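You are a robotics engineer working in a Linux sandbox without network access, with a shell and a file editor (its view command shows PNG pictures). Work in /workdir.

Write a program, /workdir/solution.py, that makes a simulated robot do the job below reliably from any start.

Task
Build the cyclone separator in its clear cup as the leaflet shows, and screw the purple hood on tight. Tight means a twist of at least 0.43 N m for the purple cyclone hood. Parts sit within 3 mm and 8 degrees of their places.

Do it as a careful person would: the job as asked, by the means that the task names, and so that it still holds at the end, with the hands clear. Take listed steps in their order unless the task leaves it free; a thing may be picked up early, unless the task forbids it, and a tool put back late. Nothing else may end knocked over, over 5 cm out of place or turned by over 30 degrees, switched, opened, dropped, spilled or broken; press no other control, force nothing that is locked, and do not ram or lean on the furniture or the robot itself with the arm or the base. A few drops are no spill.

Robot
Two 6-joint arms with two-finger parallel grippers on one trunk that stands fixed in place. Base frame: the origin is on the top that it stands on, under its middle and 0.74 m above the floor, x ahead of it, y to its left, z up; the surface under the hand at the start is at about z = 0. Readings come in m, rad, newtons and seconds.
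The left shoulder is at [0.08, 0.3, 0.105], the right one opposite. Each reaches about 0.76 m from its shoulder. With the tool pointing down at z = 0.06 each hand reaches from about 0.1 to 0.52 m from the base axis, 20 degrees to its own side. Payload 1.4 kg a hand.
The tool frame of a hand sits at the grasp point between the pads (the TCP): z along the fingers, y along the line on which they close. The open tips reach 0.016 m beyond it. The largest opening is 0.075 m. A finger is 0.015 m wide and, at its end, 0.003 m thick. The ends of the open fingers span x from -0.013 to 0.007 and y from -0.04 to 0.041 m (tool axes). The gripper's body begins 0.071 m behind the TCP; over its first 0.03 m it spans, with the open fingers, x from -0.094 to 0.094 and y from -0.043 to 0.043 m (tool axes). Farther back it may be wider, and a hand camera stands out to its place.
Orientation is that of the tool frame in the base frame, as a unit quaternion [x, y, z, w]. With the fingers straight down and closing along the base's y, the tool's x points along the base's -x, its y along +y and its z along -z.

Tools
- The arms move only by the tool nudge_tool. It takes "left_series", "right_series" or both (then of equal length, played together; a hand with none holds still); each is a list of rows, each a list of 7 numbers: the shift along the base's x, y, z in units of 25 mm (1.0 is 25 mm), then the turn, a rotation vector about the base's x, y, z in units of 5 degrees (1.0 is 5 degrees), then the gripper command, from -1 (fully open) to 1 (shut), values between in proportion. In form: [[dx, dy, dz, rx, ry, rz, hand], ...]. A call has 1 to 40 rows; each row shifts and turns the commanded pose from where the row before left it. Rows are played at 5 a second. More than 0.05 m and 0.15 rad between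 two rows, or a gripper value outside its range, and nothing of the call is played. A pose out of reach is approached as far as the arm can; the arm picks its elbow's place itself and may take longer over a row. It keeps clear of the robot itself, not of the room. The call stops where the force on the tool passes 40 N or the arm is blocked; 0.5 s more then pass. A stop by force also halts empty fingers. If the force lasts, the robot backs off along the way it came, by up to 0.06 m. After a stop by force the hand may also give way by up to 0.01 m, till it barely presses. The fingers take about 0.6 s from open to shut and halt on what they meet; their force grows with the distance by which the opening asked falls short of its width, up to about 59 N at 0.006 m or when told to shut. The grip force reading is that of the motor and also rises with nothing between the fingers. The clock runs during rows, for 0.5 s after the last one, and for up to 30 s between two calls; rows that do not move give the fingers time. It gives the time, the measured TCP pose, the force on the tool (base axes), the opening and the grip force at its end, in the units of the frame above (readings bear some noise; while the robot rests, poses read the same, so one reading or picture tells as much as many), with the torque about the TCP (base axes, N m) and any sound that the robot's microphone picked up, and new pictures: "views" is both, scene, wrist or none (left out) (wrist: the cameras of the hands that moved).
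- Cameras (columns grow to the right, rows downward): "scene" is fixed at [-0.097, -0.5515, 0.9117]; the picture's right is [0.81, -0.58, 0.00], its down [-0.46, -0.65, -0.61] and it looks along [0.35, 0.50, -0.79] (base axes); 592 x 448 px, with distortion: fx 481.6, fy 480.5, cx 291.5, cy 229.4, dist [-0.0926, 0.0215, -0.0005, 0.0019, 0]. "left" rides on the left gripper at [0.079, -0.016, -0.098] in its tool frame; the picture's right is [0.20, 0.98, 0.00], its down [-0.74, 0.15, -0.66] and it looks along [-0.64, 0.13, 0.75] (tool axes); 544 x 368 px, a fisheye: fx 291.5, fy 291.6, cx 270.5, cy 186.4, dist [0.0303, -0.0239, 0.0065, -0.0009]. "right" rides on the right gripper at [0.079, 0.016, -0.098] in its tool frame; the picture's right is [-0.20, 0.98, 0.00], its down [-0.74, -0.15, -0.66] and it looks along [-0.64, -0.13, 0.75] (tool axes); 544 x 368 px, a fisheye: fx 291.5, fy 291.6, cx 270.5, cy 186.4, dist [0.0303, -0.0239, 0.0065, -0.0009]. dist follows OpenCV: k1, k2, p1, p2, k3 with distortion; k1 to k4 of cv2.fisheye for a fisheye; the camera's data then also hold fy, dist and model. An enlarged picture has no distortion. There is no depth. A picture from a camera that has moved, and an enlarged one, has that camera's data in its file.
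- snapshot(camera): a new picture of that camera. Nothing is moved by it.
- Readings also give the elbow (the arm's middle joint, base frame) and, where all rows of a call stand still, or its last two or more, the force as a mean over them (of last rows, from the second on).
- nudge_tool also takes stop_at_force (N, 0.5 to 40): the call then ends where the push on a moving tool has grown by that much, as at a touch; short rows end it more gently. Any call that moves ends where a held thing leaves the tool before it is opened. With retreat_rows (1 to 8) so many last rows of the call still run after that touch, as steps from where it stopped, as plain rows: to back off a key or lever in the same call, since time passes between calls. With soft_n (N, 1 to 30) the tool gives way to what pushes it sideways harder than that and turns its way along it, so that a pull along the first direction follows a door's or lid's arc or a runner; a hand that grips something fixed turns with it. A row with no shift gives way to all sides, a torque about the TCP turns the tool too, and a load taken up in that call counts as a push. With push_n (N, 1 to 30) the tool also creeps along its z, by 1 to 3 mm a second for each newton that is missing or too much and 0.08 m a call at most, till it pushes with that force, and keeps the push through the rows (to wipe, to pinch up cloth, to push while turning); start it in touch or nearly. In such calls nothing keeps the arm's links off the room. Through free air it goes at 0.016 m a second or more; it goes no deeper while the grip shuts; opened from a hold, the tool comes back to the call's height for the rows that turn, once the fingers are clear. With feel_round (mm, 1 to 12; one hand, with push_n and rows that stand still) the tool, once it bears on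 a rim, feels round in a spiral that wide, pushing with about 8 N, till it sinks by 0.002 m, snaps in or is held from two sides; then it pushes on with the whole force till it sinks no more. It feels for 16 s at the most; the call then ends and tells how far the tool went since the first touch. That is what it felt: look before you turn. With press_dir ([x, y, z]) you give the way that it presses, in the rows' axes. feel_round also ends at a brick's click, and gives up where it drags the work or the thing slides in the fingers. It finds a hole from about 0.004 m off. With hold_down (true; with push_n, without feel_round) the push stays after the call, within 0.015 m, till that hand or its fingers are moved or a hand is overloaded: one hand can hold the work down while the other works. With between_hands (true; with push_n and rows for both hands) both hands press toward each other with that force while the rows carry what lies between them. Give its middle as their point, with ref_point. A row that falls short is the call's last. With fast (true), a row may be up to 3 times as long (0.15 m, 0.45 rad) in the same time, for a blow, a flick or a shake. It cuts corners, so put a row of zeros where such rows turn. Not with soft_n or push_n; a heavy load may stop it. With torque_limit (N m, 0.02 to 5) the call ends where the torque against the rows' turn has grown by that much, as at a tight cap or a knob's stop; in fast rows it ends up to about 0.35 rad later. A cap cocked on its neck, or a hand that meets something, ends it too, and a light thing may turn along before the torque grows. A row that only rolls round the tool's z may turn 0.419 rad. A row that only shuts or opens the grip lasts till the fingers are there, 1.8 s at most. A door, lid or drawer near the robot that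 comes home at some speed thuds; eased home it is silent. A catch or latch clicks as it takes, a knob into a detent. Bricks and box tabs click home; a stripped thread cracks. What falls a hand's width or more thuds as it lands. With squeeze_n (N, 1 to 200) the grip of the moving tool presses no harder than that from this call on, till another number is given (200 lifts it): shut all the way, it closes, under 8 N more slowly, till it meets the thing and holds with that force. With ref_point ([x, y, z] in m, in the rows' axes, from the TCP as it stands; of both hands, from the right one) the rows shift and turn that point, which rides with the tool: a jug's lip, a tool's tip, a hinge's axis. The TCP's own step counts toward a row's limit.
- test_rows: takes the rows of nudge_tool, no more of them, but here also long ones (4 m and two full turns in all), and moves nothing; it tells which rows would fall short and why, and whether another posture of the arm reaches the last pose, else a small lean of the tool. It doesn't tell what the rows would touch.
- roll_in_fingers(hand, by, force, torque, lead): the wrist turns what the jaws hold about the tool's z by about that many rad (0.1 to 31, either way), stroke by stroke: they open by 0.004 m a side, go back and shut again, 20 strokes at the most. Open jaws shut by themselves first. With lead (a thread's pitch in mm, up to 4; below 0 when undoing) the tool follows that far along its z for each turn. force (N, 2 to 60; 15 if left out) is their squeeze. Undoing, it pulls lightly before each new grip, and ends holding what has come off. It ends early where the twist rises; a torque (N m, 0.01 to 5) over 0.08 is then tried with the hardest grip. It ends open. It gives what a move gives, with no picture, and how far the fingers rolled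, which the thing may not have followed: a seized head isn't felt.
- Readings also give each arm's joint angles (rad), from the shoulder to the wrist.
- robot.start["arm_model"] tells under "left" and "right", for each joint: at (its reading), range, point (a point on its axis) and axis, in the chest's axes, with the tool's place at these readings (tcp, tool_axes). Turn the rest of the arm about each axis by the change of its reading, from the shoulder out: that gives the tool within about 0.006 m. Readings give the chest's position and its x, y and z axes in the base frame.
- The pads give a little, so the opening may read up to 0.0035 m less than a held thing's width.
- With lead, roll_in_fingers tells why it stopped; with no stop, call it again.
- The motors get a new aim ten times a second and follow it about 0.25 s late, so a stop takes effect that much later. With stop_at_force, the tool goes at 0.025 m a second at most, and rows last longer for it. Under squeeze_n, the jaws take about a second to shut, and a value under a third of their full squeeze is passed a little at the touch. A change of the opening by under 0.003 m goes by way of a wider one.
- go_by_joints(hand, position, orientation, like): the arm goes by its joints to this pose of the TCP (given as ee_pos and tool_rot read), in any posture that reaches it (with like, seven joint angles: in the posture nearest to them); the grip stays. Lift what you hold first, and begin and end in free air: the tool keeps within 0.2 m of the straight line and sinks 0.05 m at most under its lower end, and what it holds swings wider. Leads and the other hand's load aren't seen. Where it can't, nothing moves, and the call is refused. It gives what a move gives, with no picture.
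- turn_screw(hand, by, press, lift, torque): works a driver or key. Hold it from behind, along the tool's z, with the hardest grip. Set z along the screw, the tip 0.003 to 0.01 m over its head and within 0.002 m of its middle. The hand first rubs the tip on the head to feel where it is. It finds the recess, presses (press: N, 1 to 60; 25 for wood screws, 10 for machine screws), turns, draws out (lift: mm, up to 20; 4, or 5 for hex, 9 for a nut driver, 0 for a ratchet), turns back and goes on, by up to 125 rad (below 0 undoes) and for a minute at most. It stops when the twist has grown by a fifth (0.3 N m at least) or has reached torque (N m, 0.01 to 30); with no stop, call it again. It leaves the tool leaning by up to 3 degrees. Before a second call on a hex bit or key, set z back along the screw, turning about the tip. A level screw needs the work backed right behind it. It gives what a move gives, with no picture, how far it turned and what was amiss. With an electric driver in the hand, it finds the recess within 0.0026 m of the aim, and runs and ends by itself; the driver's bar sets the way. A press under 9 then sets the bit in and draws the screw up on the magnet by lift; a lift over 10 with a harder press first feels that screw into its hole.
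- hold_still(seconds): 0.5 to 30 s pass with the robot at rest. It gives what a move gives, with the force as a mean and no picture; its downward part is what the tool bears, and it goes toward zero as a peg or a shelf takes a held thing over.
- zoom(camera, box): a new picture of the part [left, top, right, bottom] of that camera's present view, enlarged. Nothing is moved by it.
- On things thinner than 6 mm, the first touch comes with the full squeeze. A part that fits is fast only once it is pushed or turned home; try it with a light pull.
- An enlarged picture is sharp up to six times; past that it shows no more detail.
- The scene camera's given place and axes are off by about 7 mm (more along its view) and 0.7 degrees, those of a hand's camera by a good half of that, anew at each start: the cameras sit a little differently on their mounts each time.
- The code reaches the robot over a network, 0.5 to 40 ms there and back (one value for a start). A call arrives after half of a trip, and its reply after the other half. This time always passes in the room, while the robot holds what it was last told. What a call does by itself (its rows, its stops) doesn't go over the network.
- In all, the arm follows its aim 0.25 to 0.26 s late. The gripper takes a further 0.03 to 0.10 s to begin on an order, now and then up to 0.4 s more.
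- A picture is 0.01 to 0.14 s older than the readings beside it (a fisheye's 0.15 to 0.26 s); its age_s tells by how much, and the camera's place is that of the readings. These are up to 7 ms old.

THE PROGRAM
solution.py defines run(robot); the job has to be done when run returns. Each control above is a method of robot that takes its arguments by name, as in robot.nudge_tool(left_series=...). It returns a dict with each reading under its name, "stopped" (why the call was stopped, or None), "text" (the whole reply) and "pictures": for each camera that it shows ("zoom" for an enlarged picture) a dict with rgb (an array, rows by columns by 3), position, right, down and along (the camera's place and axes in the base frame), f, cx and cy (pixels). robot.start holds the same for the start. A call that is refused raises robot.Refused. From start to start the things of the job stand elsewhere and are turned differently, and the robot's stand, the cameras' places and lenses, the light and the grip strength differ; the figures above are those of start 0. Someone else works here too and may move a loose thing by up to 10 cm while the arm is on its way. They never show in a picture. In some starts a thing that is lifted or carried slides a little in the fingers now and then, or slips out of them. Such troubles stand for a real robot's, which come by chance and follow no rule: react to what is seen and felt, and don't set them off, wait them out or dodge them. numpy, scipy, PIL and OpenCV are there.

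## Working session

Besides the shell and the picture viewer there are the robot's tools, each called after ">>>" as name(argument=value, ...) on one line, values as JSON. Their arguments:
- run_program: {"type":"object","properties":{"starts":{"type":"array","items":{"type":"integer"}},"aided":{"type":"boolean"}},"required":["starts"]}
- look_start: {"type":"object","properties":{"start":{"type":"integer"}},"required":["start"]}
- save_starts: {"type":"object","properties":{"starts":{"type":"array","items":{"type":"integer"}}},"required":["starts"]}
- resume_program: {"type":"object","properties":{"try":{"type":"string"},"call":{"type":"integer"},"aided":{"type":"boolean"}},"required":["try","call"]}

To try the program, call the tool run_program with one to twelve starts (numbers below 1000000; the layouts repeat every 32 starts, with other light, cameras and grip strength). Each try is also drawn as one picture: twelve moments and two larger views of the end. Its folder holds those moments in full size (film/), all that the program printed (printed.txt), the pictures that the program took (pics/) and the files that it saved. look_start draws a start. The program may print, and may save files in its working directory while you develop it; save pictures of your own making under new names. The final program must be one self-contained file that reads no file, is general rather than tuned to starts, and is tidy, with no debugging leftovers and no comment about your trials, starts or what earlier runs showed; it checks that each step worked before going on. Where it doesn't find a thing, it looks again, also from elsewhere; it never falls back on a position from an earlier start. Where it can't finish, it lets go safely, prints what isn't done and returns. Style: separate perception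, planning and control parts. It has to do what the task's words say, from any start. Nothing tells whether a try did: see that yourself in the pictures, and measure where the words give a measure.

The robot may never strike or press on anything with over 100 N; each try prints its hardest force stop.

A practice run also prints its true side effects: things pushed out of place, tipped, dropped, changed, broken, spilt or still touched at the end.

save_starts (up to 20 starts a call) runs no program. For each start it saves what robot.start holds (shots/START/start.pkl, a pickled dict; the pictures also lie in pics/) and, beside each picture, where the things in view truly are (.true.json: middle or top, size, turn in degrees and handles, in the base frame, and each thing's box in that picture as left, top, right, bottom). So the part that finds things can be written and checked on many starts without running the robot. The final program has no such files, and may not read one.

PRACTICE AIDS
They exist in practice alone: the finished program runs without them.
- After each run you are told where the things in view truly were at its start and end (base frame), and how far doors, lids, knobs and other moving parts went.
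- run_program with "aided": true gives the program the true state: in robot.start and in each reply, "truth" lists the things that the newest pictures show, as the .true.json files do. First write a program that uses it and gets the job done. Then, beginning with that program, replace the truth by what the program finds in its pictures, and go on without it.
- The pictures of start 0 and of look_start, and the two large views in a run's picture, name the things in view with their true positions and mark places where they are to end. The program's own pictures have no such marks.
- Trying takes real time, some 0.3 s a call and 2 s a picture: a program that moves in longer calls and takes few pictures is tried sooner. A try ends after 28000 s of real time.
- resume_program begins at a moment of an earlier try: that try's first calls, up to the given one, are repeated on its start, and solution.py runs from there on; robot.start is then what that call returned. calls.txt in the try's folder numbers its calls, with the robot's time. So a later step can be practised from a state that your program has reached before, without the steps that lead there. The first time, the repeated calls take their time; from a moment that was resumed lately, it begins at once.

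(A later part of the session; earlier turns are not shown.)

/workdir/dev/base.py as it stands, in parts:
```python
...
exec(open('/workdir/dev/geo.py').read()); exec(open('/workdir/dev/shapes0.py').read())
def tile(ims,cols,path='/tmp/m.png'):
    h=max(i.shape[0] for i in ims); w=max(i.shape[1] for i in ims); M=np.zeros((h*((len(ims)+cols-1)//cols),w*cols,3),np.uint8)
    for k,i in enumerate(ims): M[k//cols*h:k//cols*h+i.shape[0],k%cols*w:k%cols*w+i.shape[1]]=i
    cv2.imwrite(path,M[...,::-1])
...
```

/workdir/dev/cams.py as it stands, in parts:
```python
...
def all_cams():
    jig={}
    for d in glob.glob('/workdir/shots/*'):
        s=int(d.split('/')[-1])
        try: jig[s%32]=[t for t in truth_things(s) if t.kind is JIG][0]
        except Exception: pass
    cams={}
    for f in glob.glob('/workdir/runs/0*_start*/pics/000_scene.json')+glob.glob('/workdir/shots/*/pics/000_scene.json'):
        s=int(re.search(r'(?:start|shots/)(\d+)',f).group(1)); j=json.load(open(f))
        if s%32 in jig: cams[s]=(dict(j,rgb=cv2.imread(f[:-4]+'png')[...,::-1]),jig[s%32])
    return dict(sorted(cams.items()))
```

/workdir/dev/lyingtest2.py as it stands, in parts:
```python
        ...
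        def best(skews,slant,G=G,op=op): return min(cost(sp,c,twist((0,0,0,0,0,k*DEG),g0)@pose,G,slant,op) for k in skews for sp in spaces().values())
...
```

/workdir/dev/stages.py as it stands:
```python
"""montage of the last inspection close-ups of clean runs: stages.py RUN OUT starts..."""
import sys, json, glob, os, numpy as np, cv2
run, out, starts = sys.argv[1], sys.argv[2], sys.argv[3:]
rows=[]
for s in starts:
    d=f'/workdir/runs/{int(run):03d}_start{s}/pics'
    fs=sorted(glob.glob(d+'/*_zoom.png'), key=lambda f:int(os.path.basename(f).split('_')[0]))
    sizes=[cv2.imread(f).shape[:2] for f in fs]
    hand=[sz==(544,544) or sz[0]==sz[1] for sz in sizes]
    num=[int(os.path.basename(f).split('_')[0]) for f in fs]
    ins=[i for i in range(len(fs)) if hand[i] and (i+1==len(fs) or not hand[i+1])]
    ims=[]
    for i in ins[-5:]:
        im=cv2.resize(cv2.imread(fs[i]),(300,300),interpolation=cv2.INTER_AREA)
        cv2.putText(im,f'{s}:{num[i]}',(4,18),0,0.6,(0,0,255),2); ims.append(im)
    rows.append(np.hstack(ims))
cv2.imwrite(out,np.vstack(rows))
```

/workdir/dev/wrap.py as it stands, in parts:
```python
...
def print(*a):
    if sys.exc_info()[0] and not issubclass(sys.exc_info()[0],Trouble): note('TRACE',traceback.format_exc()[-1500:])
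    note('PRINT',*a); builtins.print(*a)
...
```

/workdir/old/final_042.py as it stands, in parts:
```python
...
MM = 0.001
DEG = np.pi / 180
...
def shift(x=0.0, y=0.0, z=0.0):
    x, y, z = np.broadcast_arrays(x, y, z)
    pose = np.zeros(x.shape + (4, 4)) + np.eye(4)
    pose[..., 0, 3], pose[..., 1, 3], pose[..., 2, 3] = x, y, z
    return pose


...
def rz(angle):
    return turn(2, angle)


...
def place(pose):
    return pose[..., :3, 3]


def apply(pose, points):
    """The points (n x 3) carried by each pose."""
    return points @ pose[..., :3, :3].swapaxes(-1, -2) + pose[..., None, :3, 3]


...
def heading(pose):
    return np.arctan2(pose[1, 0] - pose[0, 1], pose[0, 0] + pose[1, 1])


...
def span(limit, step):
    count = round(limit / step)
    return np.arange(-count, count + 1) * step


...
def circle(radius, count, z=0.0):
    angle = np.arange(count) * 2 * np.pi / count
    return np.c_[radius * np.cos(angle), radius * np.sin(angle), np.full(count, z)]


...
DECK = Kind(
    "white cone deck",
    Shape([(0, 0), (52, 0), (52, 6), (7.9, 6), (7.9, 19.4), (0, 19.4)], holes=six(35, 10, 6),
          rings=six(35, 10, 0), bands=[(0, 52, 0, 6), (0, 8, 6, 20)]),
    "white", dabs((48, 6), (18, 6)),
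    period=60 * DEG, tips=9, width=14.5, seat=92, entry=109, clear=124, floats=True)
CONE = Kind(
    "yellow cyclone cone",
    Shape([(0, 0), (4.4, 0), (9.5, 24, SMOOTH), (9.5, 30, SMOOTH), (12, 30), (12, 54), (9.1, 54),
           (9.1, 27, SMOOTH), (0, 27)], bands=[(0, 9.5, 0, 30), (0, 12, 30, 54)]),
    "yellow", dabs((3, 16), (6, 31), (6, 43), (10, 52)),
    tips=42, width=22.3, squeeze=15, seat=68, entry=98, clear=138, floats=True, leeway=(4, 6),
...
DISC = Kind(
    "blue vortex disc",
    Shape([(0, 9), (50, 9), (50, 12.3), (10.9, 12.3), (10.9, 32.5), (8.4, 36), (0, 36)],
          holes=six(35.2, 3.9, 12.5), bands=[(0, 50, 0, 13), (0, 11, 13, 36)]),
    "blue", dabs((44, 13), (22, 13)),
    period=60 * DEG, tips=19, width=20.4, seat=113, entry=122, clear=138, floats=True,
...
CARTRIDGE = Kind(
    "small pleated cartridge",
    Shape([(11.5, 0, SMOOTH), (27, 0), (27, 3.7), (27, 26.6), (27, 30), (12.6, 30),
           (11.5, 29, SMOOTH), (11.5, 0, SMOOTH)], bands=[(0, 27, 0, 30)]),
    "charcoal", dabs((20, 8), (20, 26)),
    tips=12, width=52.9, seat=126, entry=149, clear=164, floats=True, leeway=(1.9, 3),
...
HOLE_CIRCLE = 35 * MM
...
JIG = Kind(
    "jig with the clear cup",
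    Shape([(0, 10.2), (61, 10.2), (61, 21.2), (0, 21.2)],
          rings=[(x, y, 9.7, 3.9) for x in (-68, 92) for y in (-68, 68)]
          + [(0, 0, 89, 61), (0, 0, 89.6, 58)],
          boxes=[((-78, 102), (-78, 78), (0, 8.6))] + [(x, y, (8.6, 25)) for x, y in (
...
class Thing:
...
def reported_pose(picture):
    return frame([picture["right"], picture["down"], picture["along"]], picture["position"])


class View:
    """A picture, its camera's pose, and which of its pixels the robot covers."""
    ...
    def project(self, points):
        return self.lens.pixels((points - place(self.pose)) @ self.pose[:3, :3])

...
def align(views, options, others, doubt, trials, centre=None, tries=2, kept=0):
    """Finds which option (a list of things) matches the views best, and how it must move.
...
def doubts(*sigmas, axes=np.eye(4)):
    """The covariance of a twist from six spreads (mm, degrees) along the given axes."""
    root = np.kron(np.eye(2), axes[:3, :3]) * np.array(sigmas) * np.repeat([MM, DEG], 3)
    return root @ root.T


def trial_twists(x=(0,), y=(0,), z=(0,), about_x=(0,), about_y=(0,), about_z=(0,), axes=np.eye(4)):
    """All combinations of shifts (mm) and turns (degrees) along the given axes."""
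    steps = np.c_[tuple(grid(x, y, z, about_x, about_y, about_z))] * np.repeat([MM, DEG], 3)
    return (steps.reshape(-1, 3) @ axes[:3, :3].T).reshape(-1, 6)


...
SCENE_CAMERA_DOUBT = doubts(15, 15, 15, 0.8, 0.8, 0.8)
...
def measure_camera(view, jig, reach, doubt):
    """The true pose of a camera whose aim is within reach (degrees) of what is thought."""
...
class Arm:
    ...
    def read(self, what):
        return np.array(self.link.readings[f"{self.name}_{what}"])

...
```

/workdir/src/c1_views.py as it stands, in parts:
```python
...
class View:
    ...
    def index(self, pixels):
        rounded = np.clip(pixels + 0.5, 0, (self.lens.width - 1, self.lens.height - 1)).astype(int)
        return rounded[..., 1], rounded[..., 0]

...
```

```bash
cd /workdir && cat > dev/yawscene.py <<'EOF'
"""yaw of deck/cones/disc in the scene tiles of a clean run: yawscene.py RUN start:jx:jy ..."""
import sys, json, glob, os
exec(open('/workdir/old/final_042.py').read())
def load(f):
    p=json.load(open(f[:-4]+'.json')); p['rgb']=cv2.imread(f)[...,::-1].copy(); return p
for item in sys.argv[2:]:
    s,jx,jy=item.split(':'); jig=Thing(JIG,shift(float(jx),float(jy)),True)
    d=f'/workdir/runs/{int(sys.argv[1]):03d}_start{s}/pics'
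    fs=sorted(glob.glob(d+'/*_zoom.png'), key=lambda f:int(os.path.basename(f).split('_')[0]))
    num=lambda f:int(os.path.basename(f).split('_')[0])
    scene=json.load(open(d+'/000_scene.json'))['position']
    fs=[f for f in fs if np.allclose(json.load(open(f[:-4]+'.json'))['position'],scene,atol=1e-3)]
    batches=[[fs[0]]]
    for a,b in zip(fs,fs[1:]):
        if num(b)-num(a)>1: batches.append([])
        batches[-1].append(b)
    pose=None
    for b in batches:
        if len(b)==1:
            p=load(b[0]); v=View(p,reported_pose(p),[])
            pose,fit=measure_camera(v,jig,2,SCENE_CAMERA_DOUBT); v.pose=pose
            pose,fit=measure_camera(v,jig,0.5,SCENE_CAMERA_DOUBT)
    out=[]
    for k,b in enumerate(batches[-9:]):
        vs=[View(load(f),pose,[]) for f in b]
        top=place(jig.pose)+(0,0,0.11)
        v=min(vs,key=lambda v:np.abs(v.project(top)/(v.lens.width,v.lens.height)-0.5).max())
        ax=lambda kind: jig.pose@shift(z=kind.seat*MM)@rz(np.pi/2)
        if k==0: things=[Thing(DECK,ax(DECK))]
        elif k==6: things=[Thing(CONE,ax(CONE)@shift(*h)) for h in circle(HOLE_CIRCLE,6)]
        elif k>6: things=[Thing(DISC,ax(DISC))]
        else: continue
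        others=[jig]+([Thing(CARTRIDGE,ax(CARTRIDGE))] if k==8 else [])+([Thing(DECK,ax(DECK))] if k==6 else [])
        c=place(ax(things[0].kind))
        things=[Thing(DECK,ax(DECK))]+things if k==6 else things
        fit=align([v],[things],others[:1]+others[1:]*(k==8),doubts(3,3,0.3,0.2,0.2,6),trial_twists(span(2,1),span(2,1),about_z=span(8,1)),c,tries=3)
        m=(apply(fit.motion,c[None])[0]-c)/MM
        out.append('%s#%d yaw %+.1f (%+.1f,%+.1f) s%.2f'%(['deck',0,0,0,0,0,'cones','disc','disc+c'][k],num(b[0]),heading(fit.motion)/DEG,m[0],m[1],fit.support))
    print(s,' | '.join(out))
EOF
python3 dev/yawscene.py 43 326:0.292:-0.135 29:0.292:0.065 321:0.292:0.065 31:0.292:0.015 28:0.292:-0.035 30:0.292:0.015 320:0.292:0.065 322:0.292:-0.085 323:0.292:-0.135 324:0.292:-0.035 325:0.292:-0.035 327:0.292:0.065
```

```text
326 deck#238 yaw -0.2 (-0.6,-0.4) s0.65 | cones#463 yaw -2.7 (+1.0,+0.9) s0.74 | disc#501 yaw -0.3 (+1.6,+0.8) s0.65 | disc+c#533 yaw -1.0 (+1.1,+0.5) s0.71Traceback (most recent call last):
  File "/workdir/dev/yawscene.py", line 27, in <module>
    v=min(vs,key=lambda v:np.abs(v.project(top)/(v.lens.width,v.lens.height)-0.5).max())
  File "/workdir/dev/yawscene.py", line 27, in <lambda>
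    v=min(vs,key=lambda v:np.abs(v.project(top)/(v.lens.width,v.lens.height)-0.5).max())
                                 ~~~~~~~~~^^^^^
  File "<string>", line 665, in project
  File "<string>", line 73, in place
TypeError: 'NoneType' object is not subscriptable
```

```bash
cd /workdir && python3 - <<'EOF'
s=open('dev/yawscene.py').read()
a=s.index("    pose=None\n"); b=s.index("    out=[]")
s=s[:a]+'''    best=(0,None)
    for f in sorted([f for b in batches[:3] for f in b], key=lambda f:-json.load(open(f[:-4]+'.json'))['f'])[:2]:
        p=load(f); v=View(p,reported_pose(p),[])
        pose,fit=measure_camera(v,jig,2,SCENE_CAMERA_DOUBT); v.pose=pose
        pose,fit=measure_camera(v,jig,0.5,SCENE_CAMERA_DOUBT)
        if fit.worth>best[0]: best=(fit.worth,pose)
    pose=best[1]
'''+s[b:]
open('dev/yawscene.py','w').write(s)
EOF
python3 dev/yawscene.py 43 326:0.292:-0.135 29:0.292:0.065 321:0.292:0.065 31:0.292:0.015 28:0.292:-0.035 30:0.292:0.015 320:0.292:0.065 322:0.292:-0.085 323:0.292:-0.135 324:0.292:-0.035 325:0.292:-0.035 327:0.292:0.065 2>&1 | tail -14
```

```text
326 deck#238 yaw -0.2 (-0.6,-0.1) s0.64 | cones#463 yaw -2.6 (+1.0,+1.1) s0.74 | disc#501 yaw -0.2 (+1.6,+1.0) s0.65 | disc+c#533 yaw -0.9 (+1.1,+0.7) s0.71
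29 deck#231 yaw +0.0 (+1.5,+0.6) s0.66 | cones#449 yaw +0.8 (+1.4,-0.4) s0.69 | disc#481 yaw -1.3 (+1.9,+0.3) s0.37 | disc+c#519 yaw +0.1 (+0.7,+0.6) s0.42
321 deck#224 yaw -0.2 (+1.4,+1.2) s0.67 | cones#434 yaw +1.6 (+0.7,+1.3) s0.65 | disc#469 yaw -2.1 (-1.0,+2.2) s0.25 | disc+c#499 yaw -2.6 (-1.1,+1.1) s0.31
31 deck#235 yaw +0.1 (+1.5,+0.6) s0.53 | cones#401 yaw -1.0 (+2.5,-0.1) s0.74 | disc#432 yaw -0.1 (+2.1,-0.6) s0.67 | disc+c#462 yaw -0.3 (+1.6,-0.2) s0.65
28 deck#232 yaw -4.7 (-3.1,-2.4) s0.22 | cones#470 yaw +0.4 (+1.3,-1.3) s0.71 | disc#506 yaw +0.1 (+1.1,-1.1) s0.73 | disc+c#545 yaw -0.1 (+0.7,-0.9) s0.45
30 deck#237 yaw -0.5 (+1.8,-1.9) s0.50 | cones#463 yaw -0.8 (+0.8,-0.8) s0.75 | disc#497 yaw -0.0 (+1.1,+0.1) s0.64 | disc+c#531 yaw -0.3 (-0.1,-0.8) s0.65
320 deck#217 yaw -3.5 (+1.7,-3.4) s0.31 | cones#427 yaw -0.8 (-0.7,-0.1) s0.58 | disc#457 yaw -0.6 (-0.9,+1.0) s0.51 | disc+c#487 yaw -1.5 (-0.8,+0.9) s0.52
322 deck#236 yaw -0.1 (-0.2,-0.4) s0.43 | cones#410 yaw -0.2 (+0.7,-1.6) s0.73 | disc#436 yaw +0.3 (+1.0,-0.9) s0.72 | disc+c#464 yaw +0.2 (+0.7,-0.6) s0.75
323 deck#216 yaw -0.4 (-0.2,+1.7) s0.66 | cones#430 yaw +0.3 (+0.7,+1.3) s0.69 | disc#457 yaw -0.0 (+1.1,+1.4) s0.80 | disc+c#484 yaw +0.0 (+0.5,+0.4) s0.74
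324 deck#255 yaw -0.2 (+0.5,-1.2) s0.62 | cones#438 yaw -3.5 (-3.9,-0.5) s0.16 | disc#474 yaw -0.3 (+2.6,-1.5) s0.73 | disc+c#505 yaw -0.3 (+1.7,-1.5) s0.74
325 deck#238 yaw +0.0 (+1.6,-0.1) s0.65 | cones#484 yaw -0.1 (+1.7,-0.3) s0.55 | disc#516 yaw +11.5 (+2.1,+3.1) s0.17 | disc+c#553 yaw +0.4 (+0.9,+0.2) s0.75
327 deck#236 yaw -1.7 (-1.6,-2.0) s0.27 | cones#452 yaw -1.2 (+1.0,+0.1) s0.54 | disc#485 yaw +0.1 (+0.4,+0.6) s0.53 | disc+c#523 yaw +1.4 (+1.0,+0.8) s0.54
```

```bash
cd /workdir; for s in 327 322; do echo == $s; awk '{print $1,$2,$4}' runs/043_start$s/calls.txt | grep -v "nudge\|test_rows" | awk '{ if ($3=="snapshot") printf "\nS%s@%s ",$1,$2; else printf "%s ",$1 }' | { if [ $s = 327 ]; then sed -n 15,21p; else tail -6; fi; }; echo; done
```

```text
== 327
S82@80.8 83 89 93 94 104 105 106 107 108 109 110 
S114@108.8 115 120 124 125 133 134 135 136 137 138 139 
S143@135.6 144 148 149 150 151 152 153 
S154@139.9 
S158@143.6 159 164 168 169 177 178 179 180 181 182 183 
S187@169.3 188 194 198 199 209 210 211 212 213 214 215 
S221@210.2 222 227 231 232 241 242 243 244 245 246 247 

== 322
S301@317.0 302 307 311 312 322 323 324 325 326 
S332@358.4 333 340 344 345 358 359 360 361 362 
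S368@399.7 372 373 374 375 
S379@408.9 380 385 389 390 396 397 398 399 400 
S404@433.8 405 410 414 415 422 423 424 425 426 
S430@461.7 431 437 441 442 454 
```

```bash
cd /workdir && python3 - <<'EOF'
import cv2, glob, numpy as np
def row(s, nums):
    ims=[]
    for n in nums:
        f=glob.glob(f'runs/043_start{s}/pics/{n:03d}_*.png')[0]; im=cv2.imread(f)
        k=300/im.shape[0]; im=cv2.resize(im,(int(im.shape[1]*k),300),interpolation=cv2.INTER_AREA)
        cv2.putText(im,f'{s}:{n}',(4,18),0,0.6,(0,0,255),2); ims.append(im)
    r=np.hstack(ims); return np.pad(r,((0,0),(0,1700-r.shape[1]),(0,0)))
cv2.imwrite('/tmp/m.png',np.vstack([row(327,[143,144,158,159]),row(322,[368,379,380])]))
EOF
```

```text
Traceback (most recent call last):
  File "<stdin>", line 9, in <module>
  File "<stdin>", line 5, in row
IndexError: list index out of range
```

View /tmp/m.png

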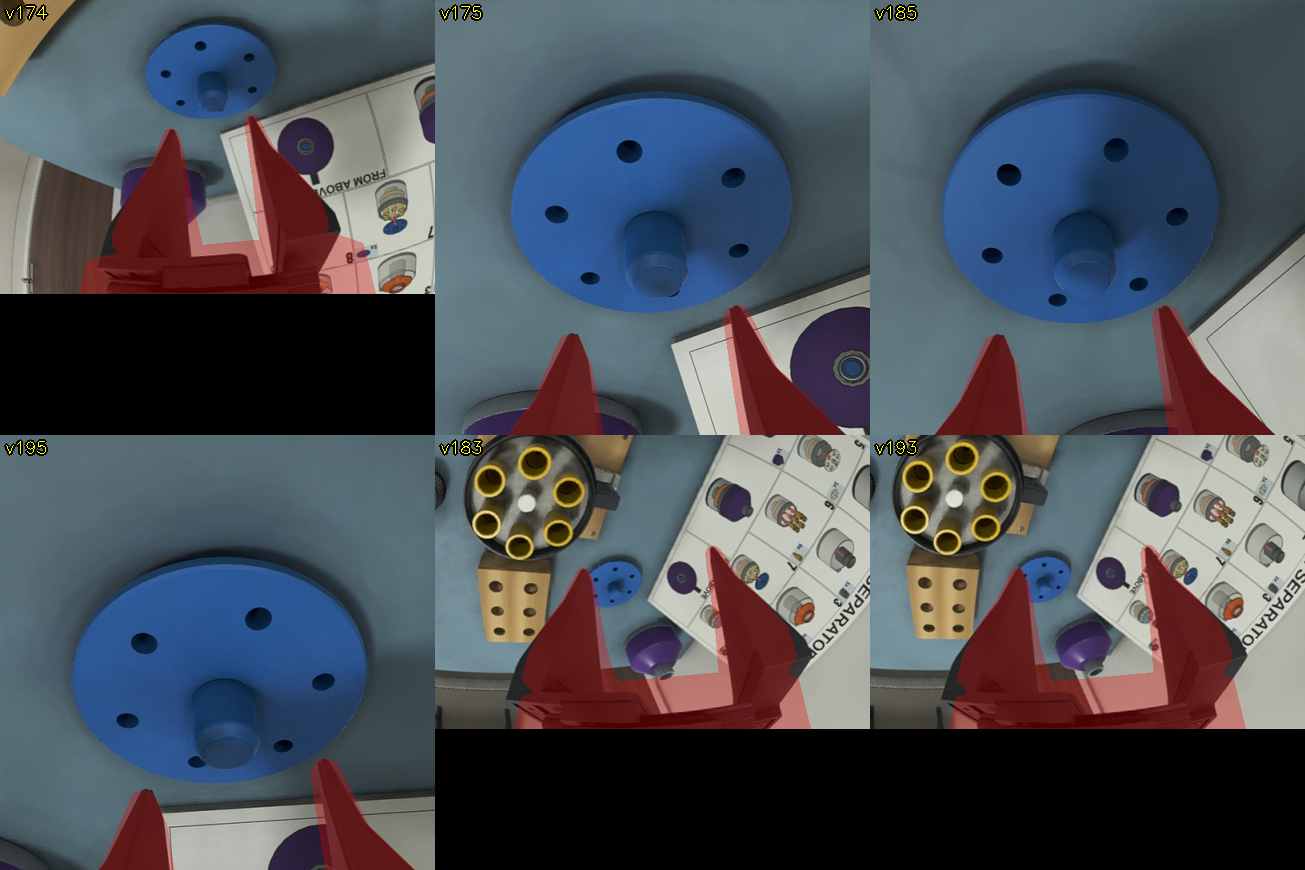

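```bash
cd /workdir && rm -f /tmp/m.png; for s in 327 322; do ls runs/043_start$s/pics | grep png | grep -v zoom | sed 's/.png//' | tr '\n' ' '; echo; done
```

```text
000_left 000_right 000_scene 013_scene 028_right 032_right 037_right 041_right 046_right 050_right 059_left 063_left 068_left 073_left 077_left 082_left 094_left 131_left 163_left 174_left 179_left 210_left 248_right 284_left 321_left 357_right 388_right 429_left 463_right 494_right 532_right 
000_left 000_right 000_scene 013_scene 026_left 031_left 035_left 040_left 044_left 049_left 056_right 061_right 065_right 070_right 075_right 079_right 089_right 120_right 154_left 185_left 214_left 246_right 275_right 305_right 335_right 368_left 406_right 418_right 444_right 471_right 
```

```bash
cd /workdir && cat > dev/rows.py <<'EOF'
"""rows.py RUN start:n,n,n ... -> /tmp/m.png (pictures of clean runs by file number)"""
import cv2, glob, sys, numpy as np
rows=[]
for item in sys.argv[2:]:
    s,nums=item.split(':'); ims=[]
    for n in nums.split(','):
        for f in glob.glob(f'/workdir/runs/{int(sys.argv[1]):03d}_start{s}/pics/{int(n):03d}_*.png')[:1]:
            im=cv2.imread(f); k=280/im.shape[0]; im=cv2.resize(im,(int(im.shape[1]*k),280),interpolation=cv2.INTER_AREA)
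            cv2.putText(im,f'{s}:{n}',(4,18),0,0.6,(0,0,255),2); ims.append(im)
    rows.append(np.hstack(ims))
w=max(r.shape[1] for r in rows)
cv2.imwrite('/tmp/m.png',np.vstack([np.pad(r,((0,0),(0,w-r.shape[1]),(0,0))) for r in rows]))
EOF
python3 dev/rows.py 43 327:163,164,179,180 322:406,418,419,471
```

```text
(no output)
```

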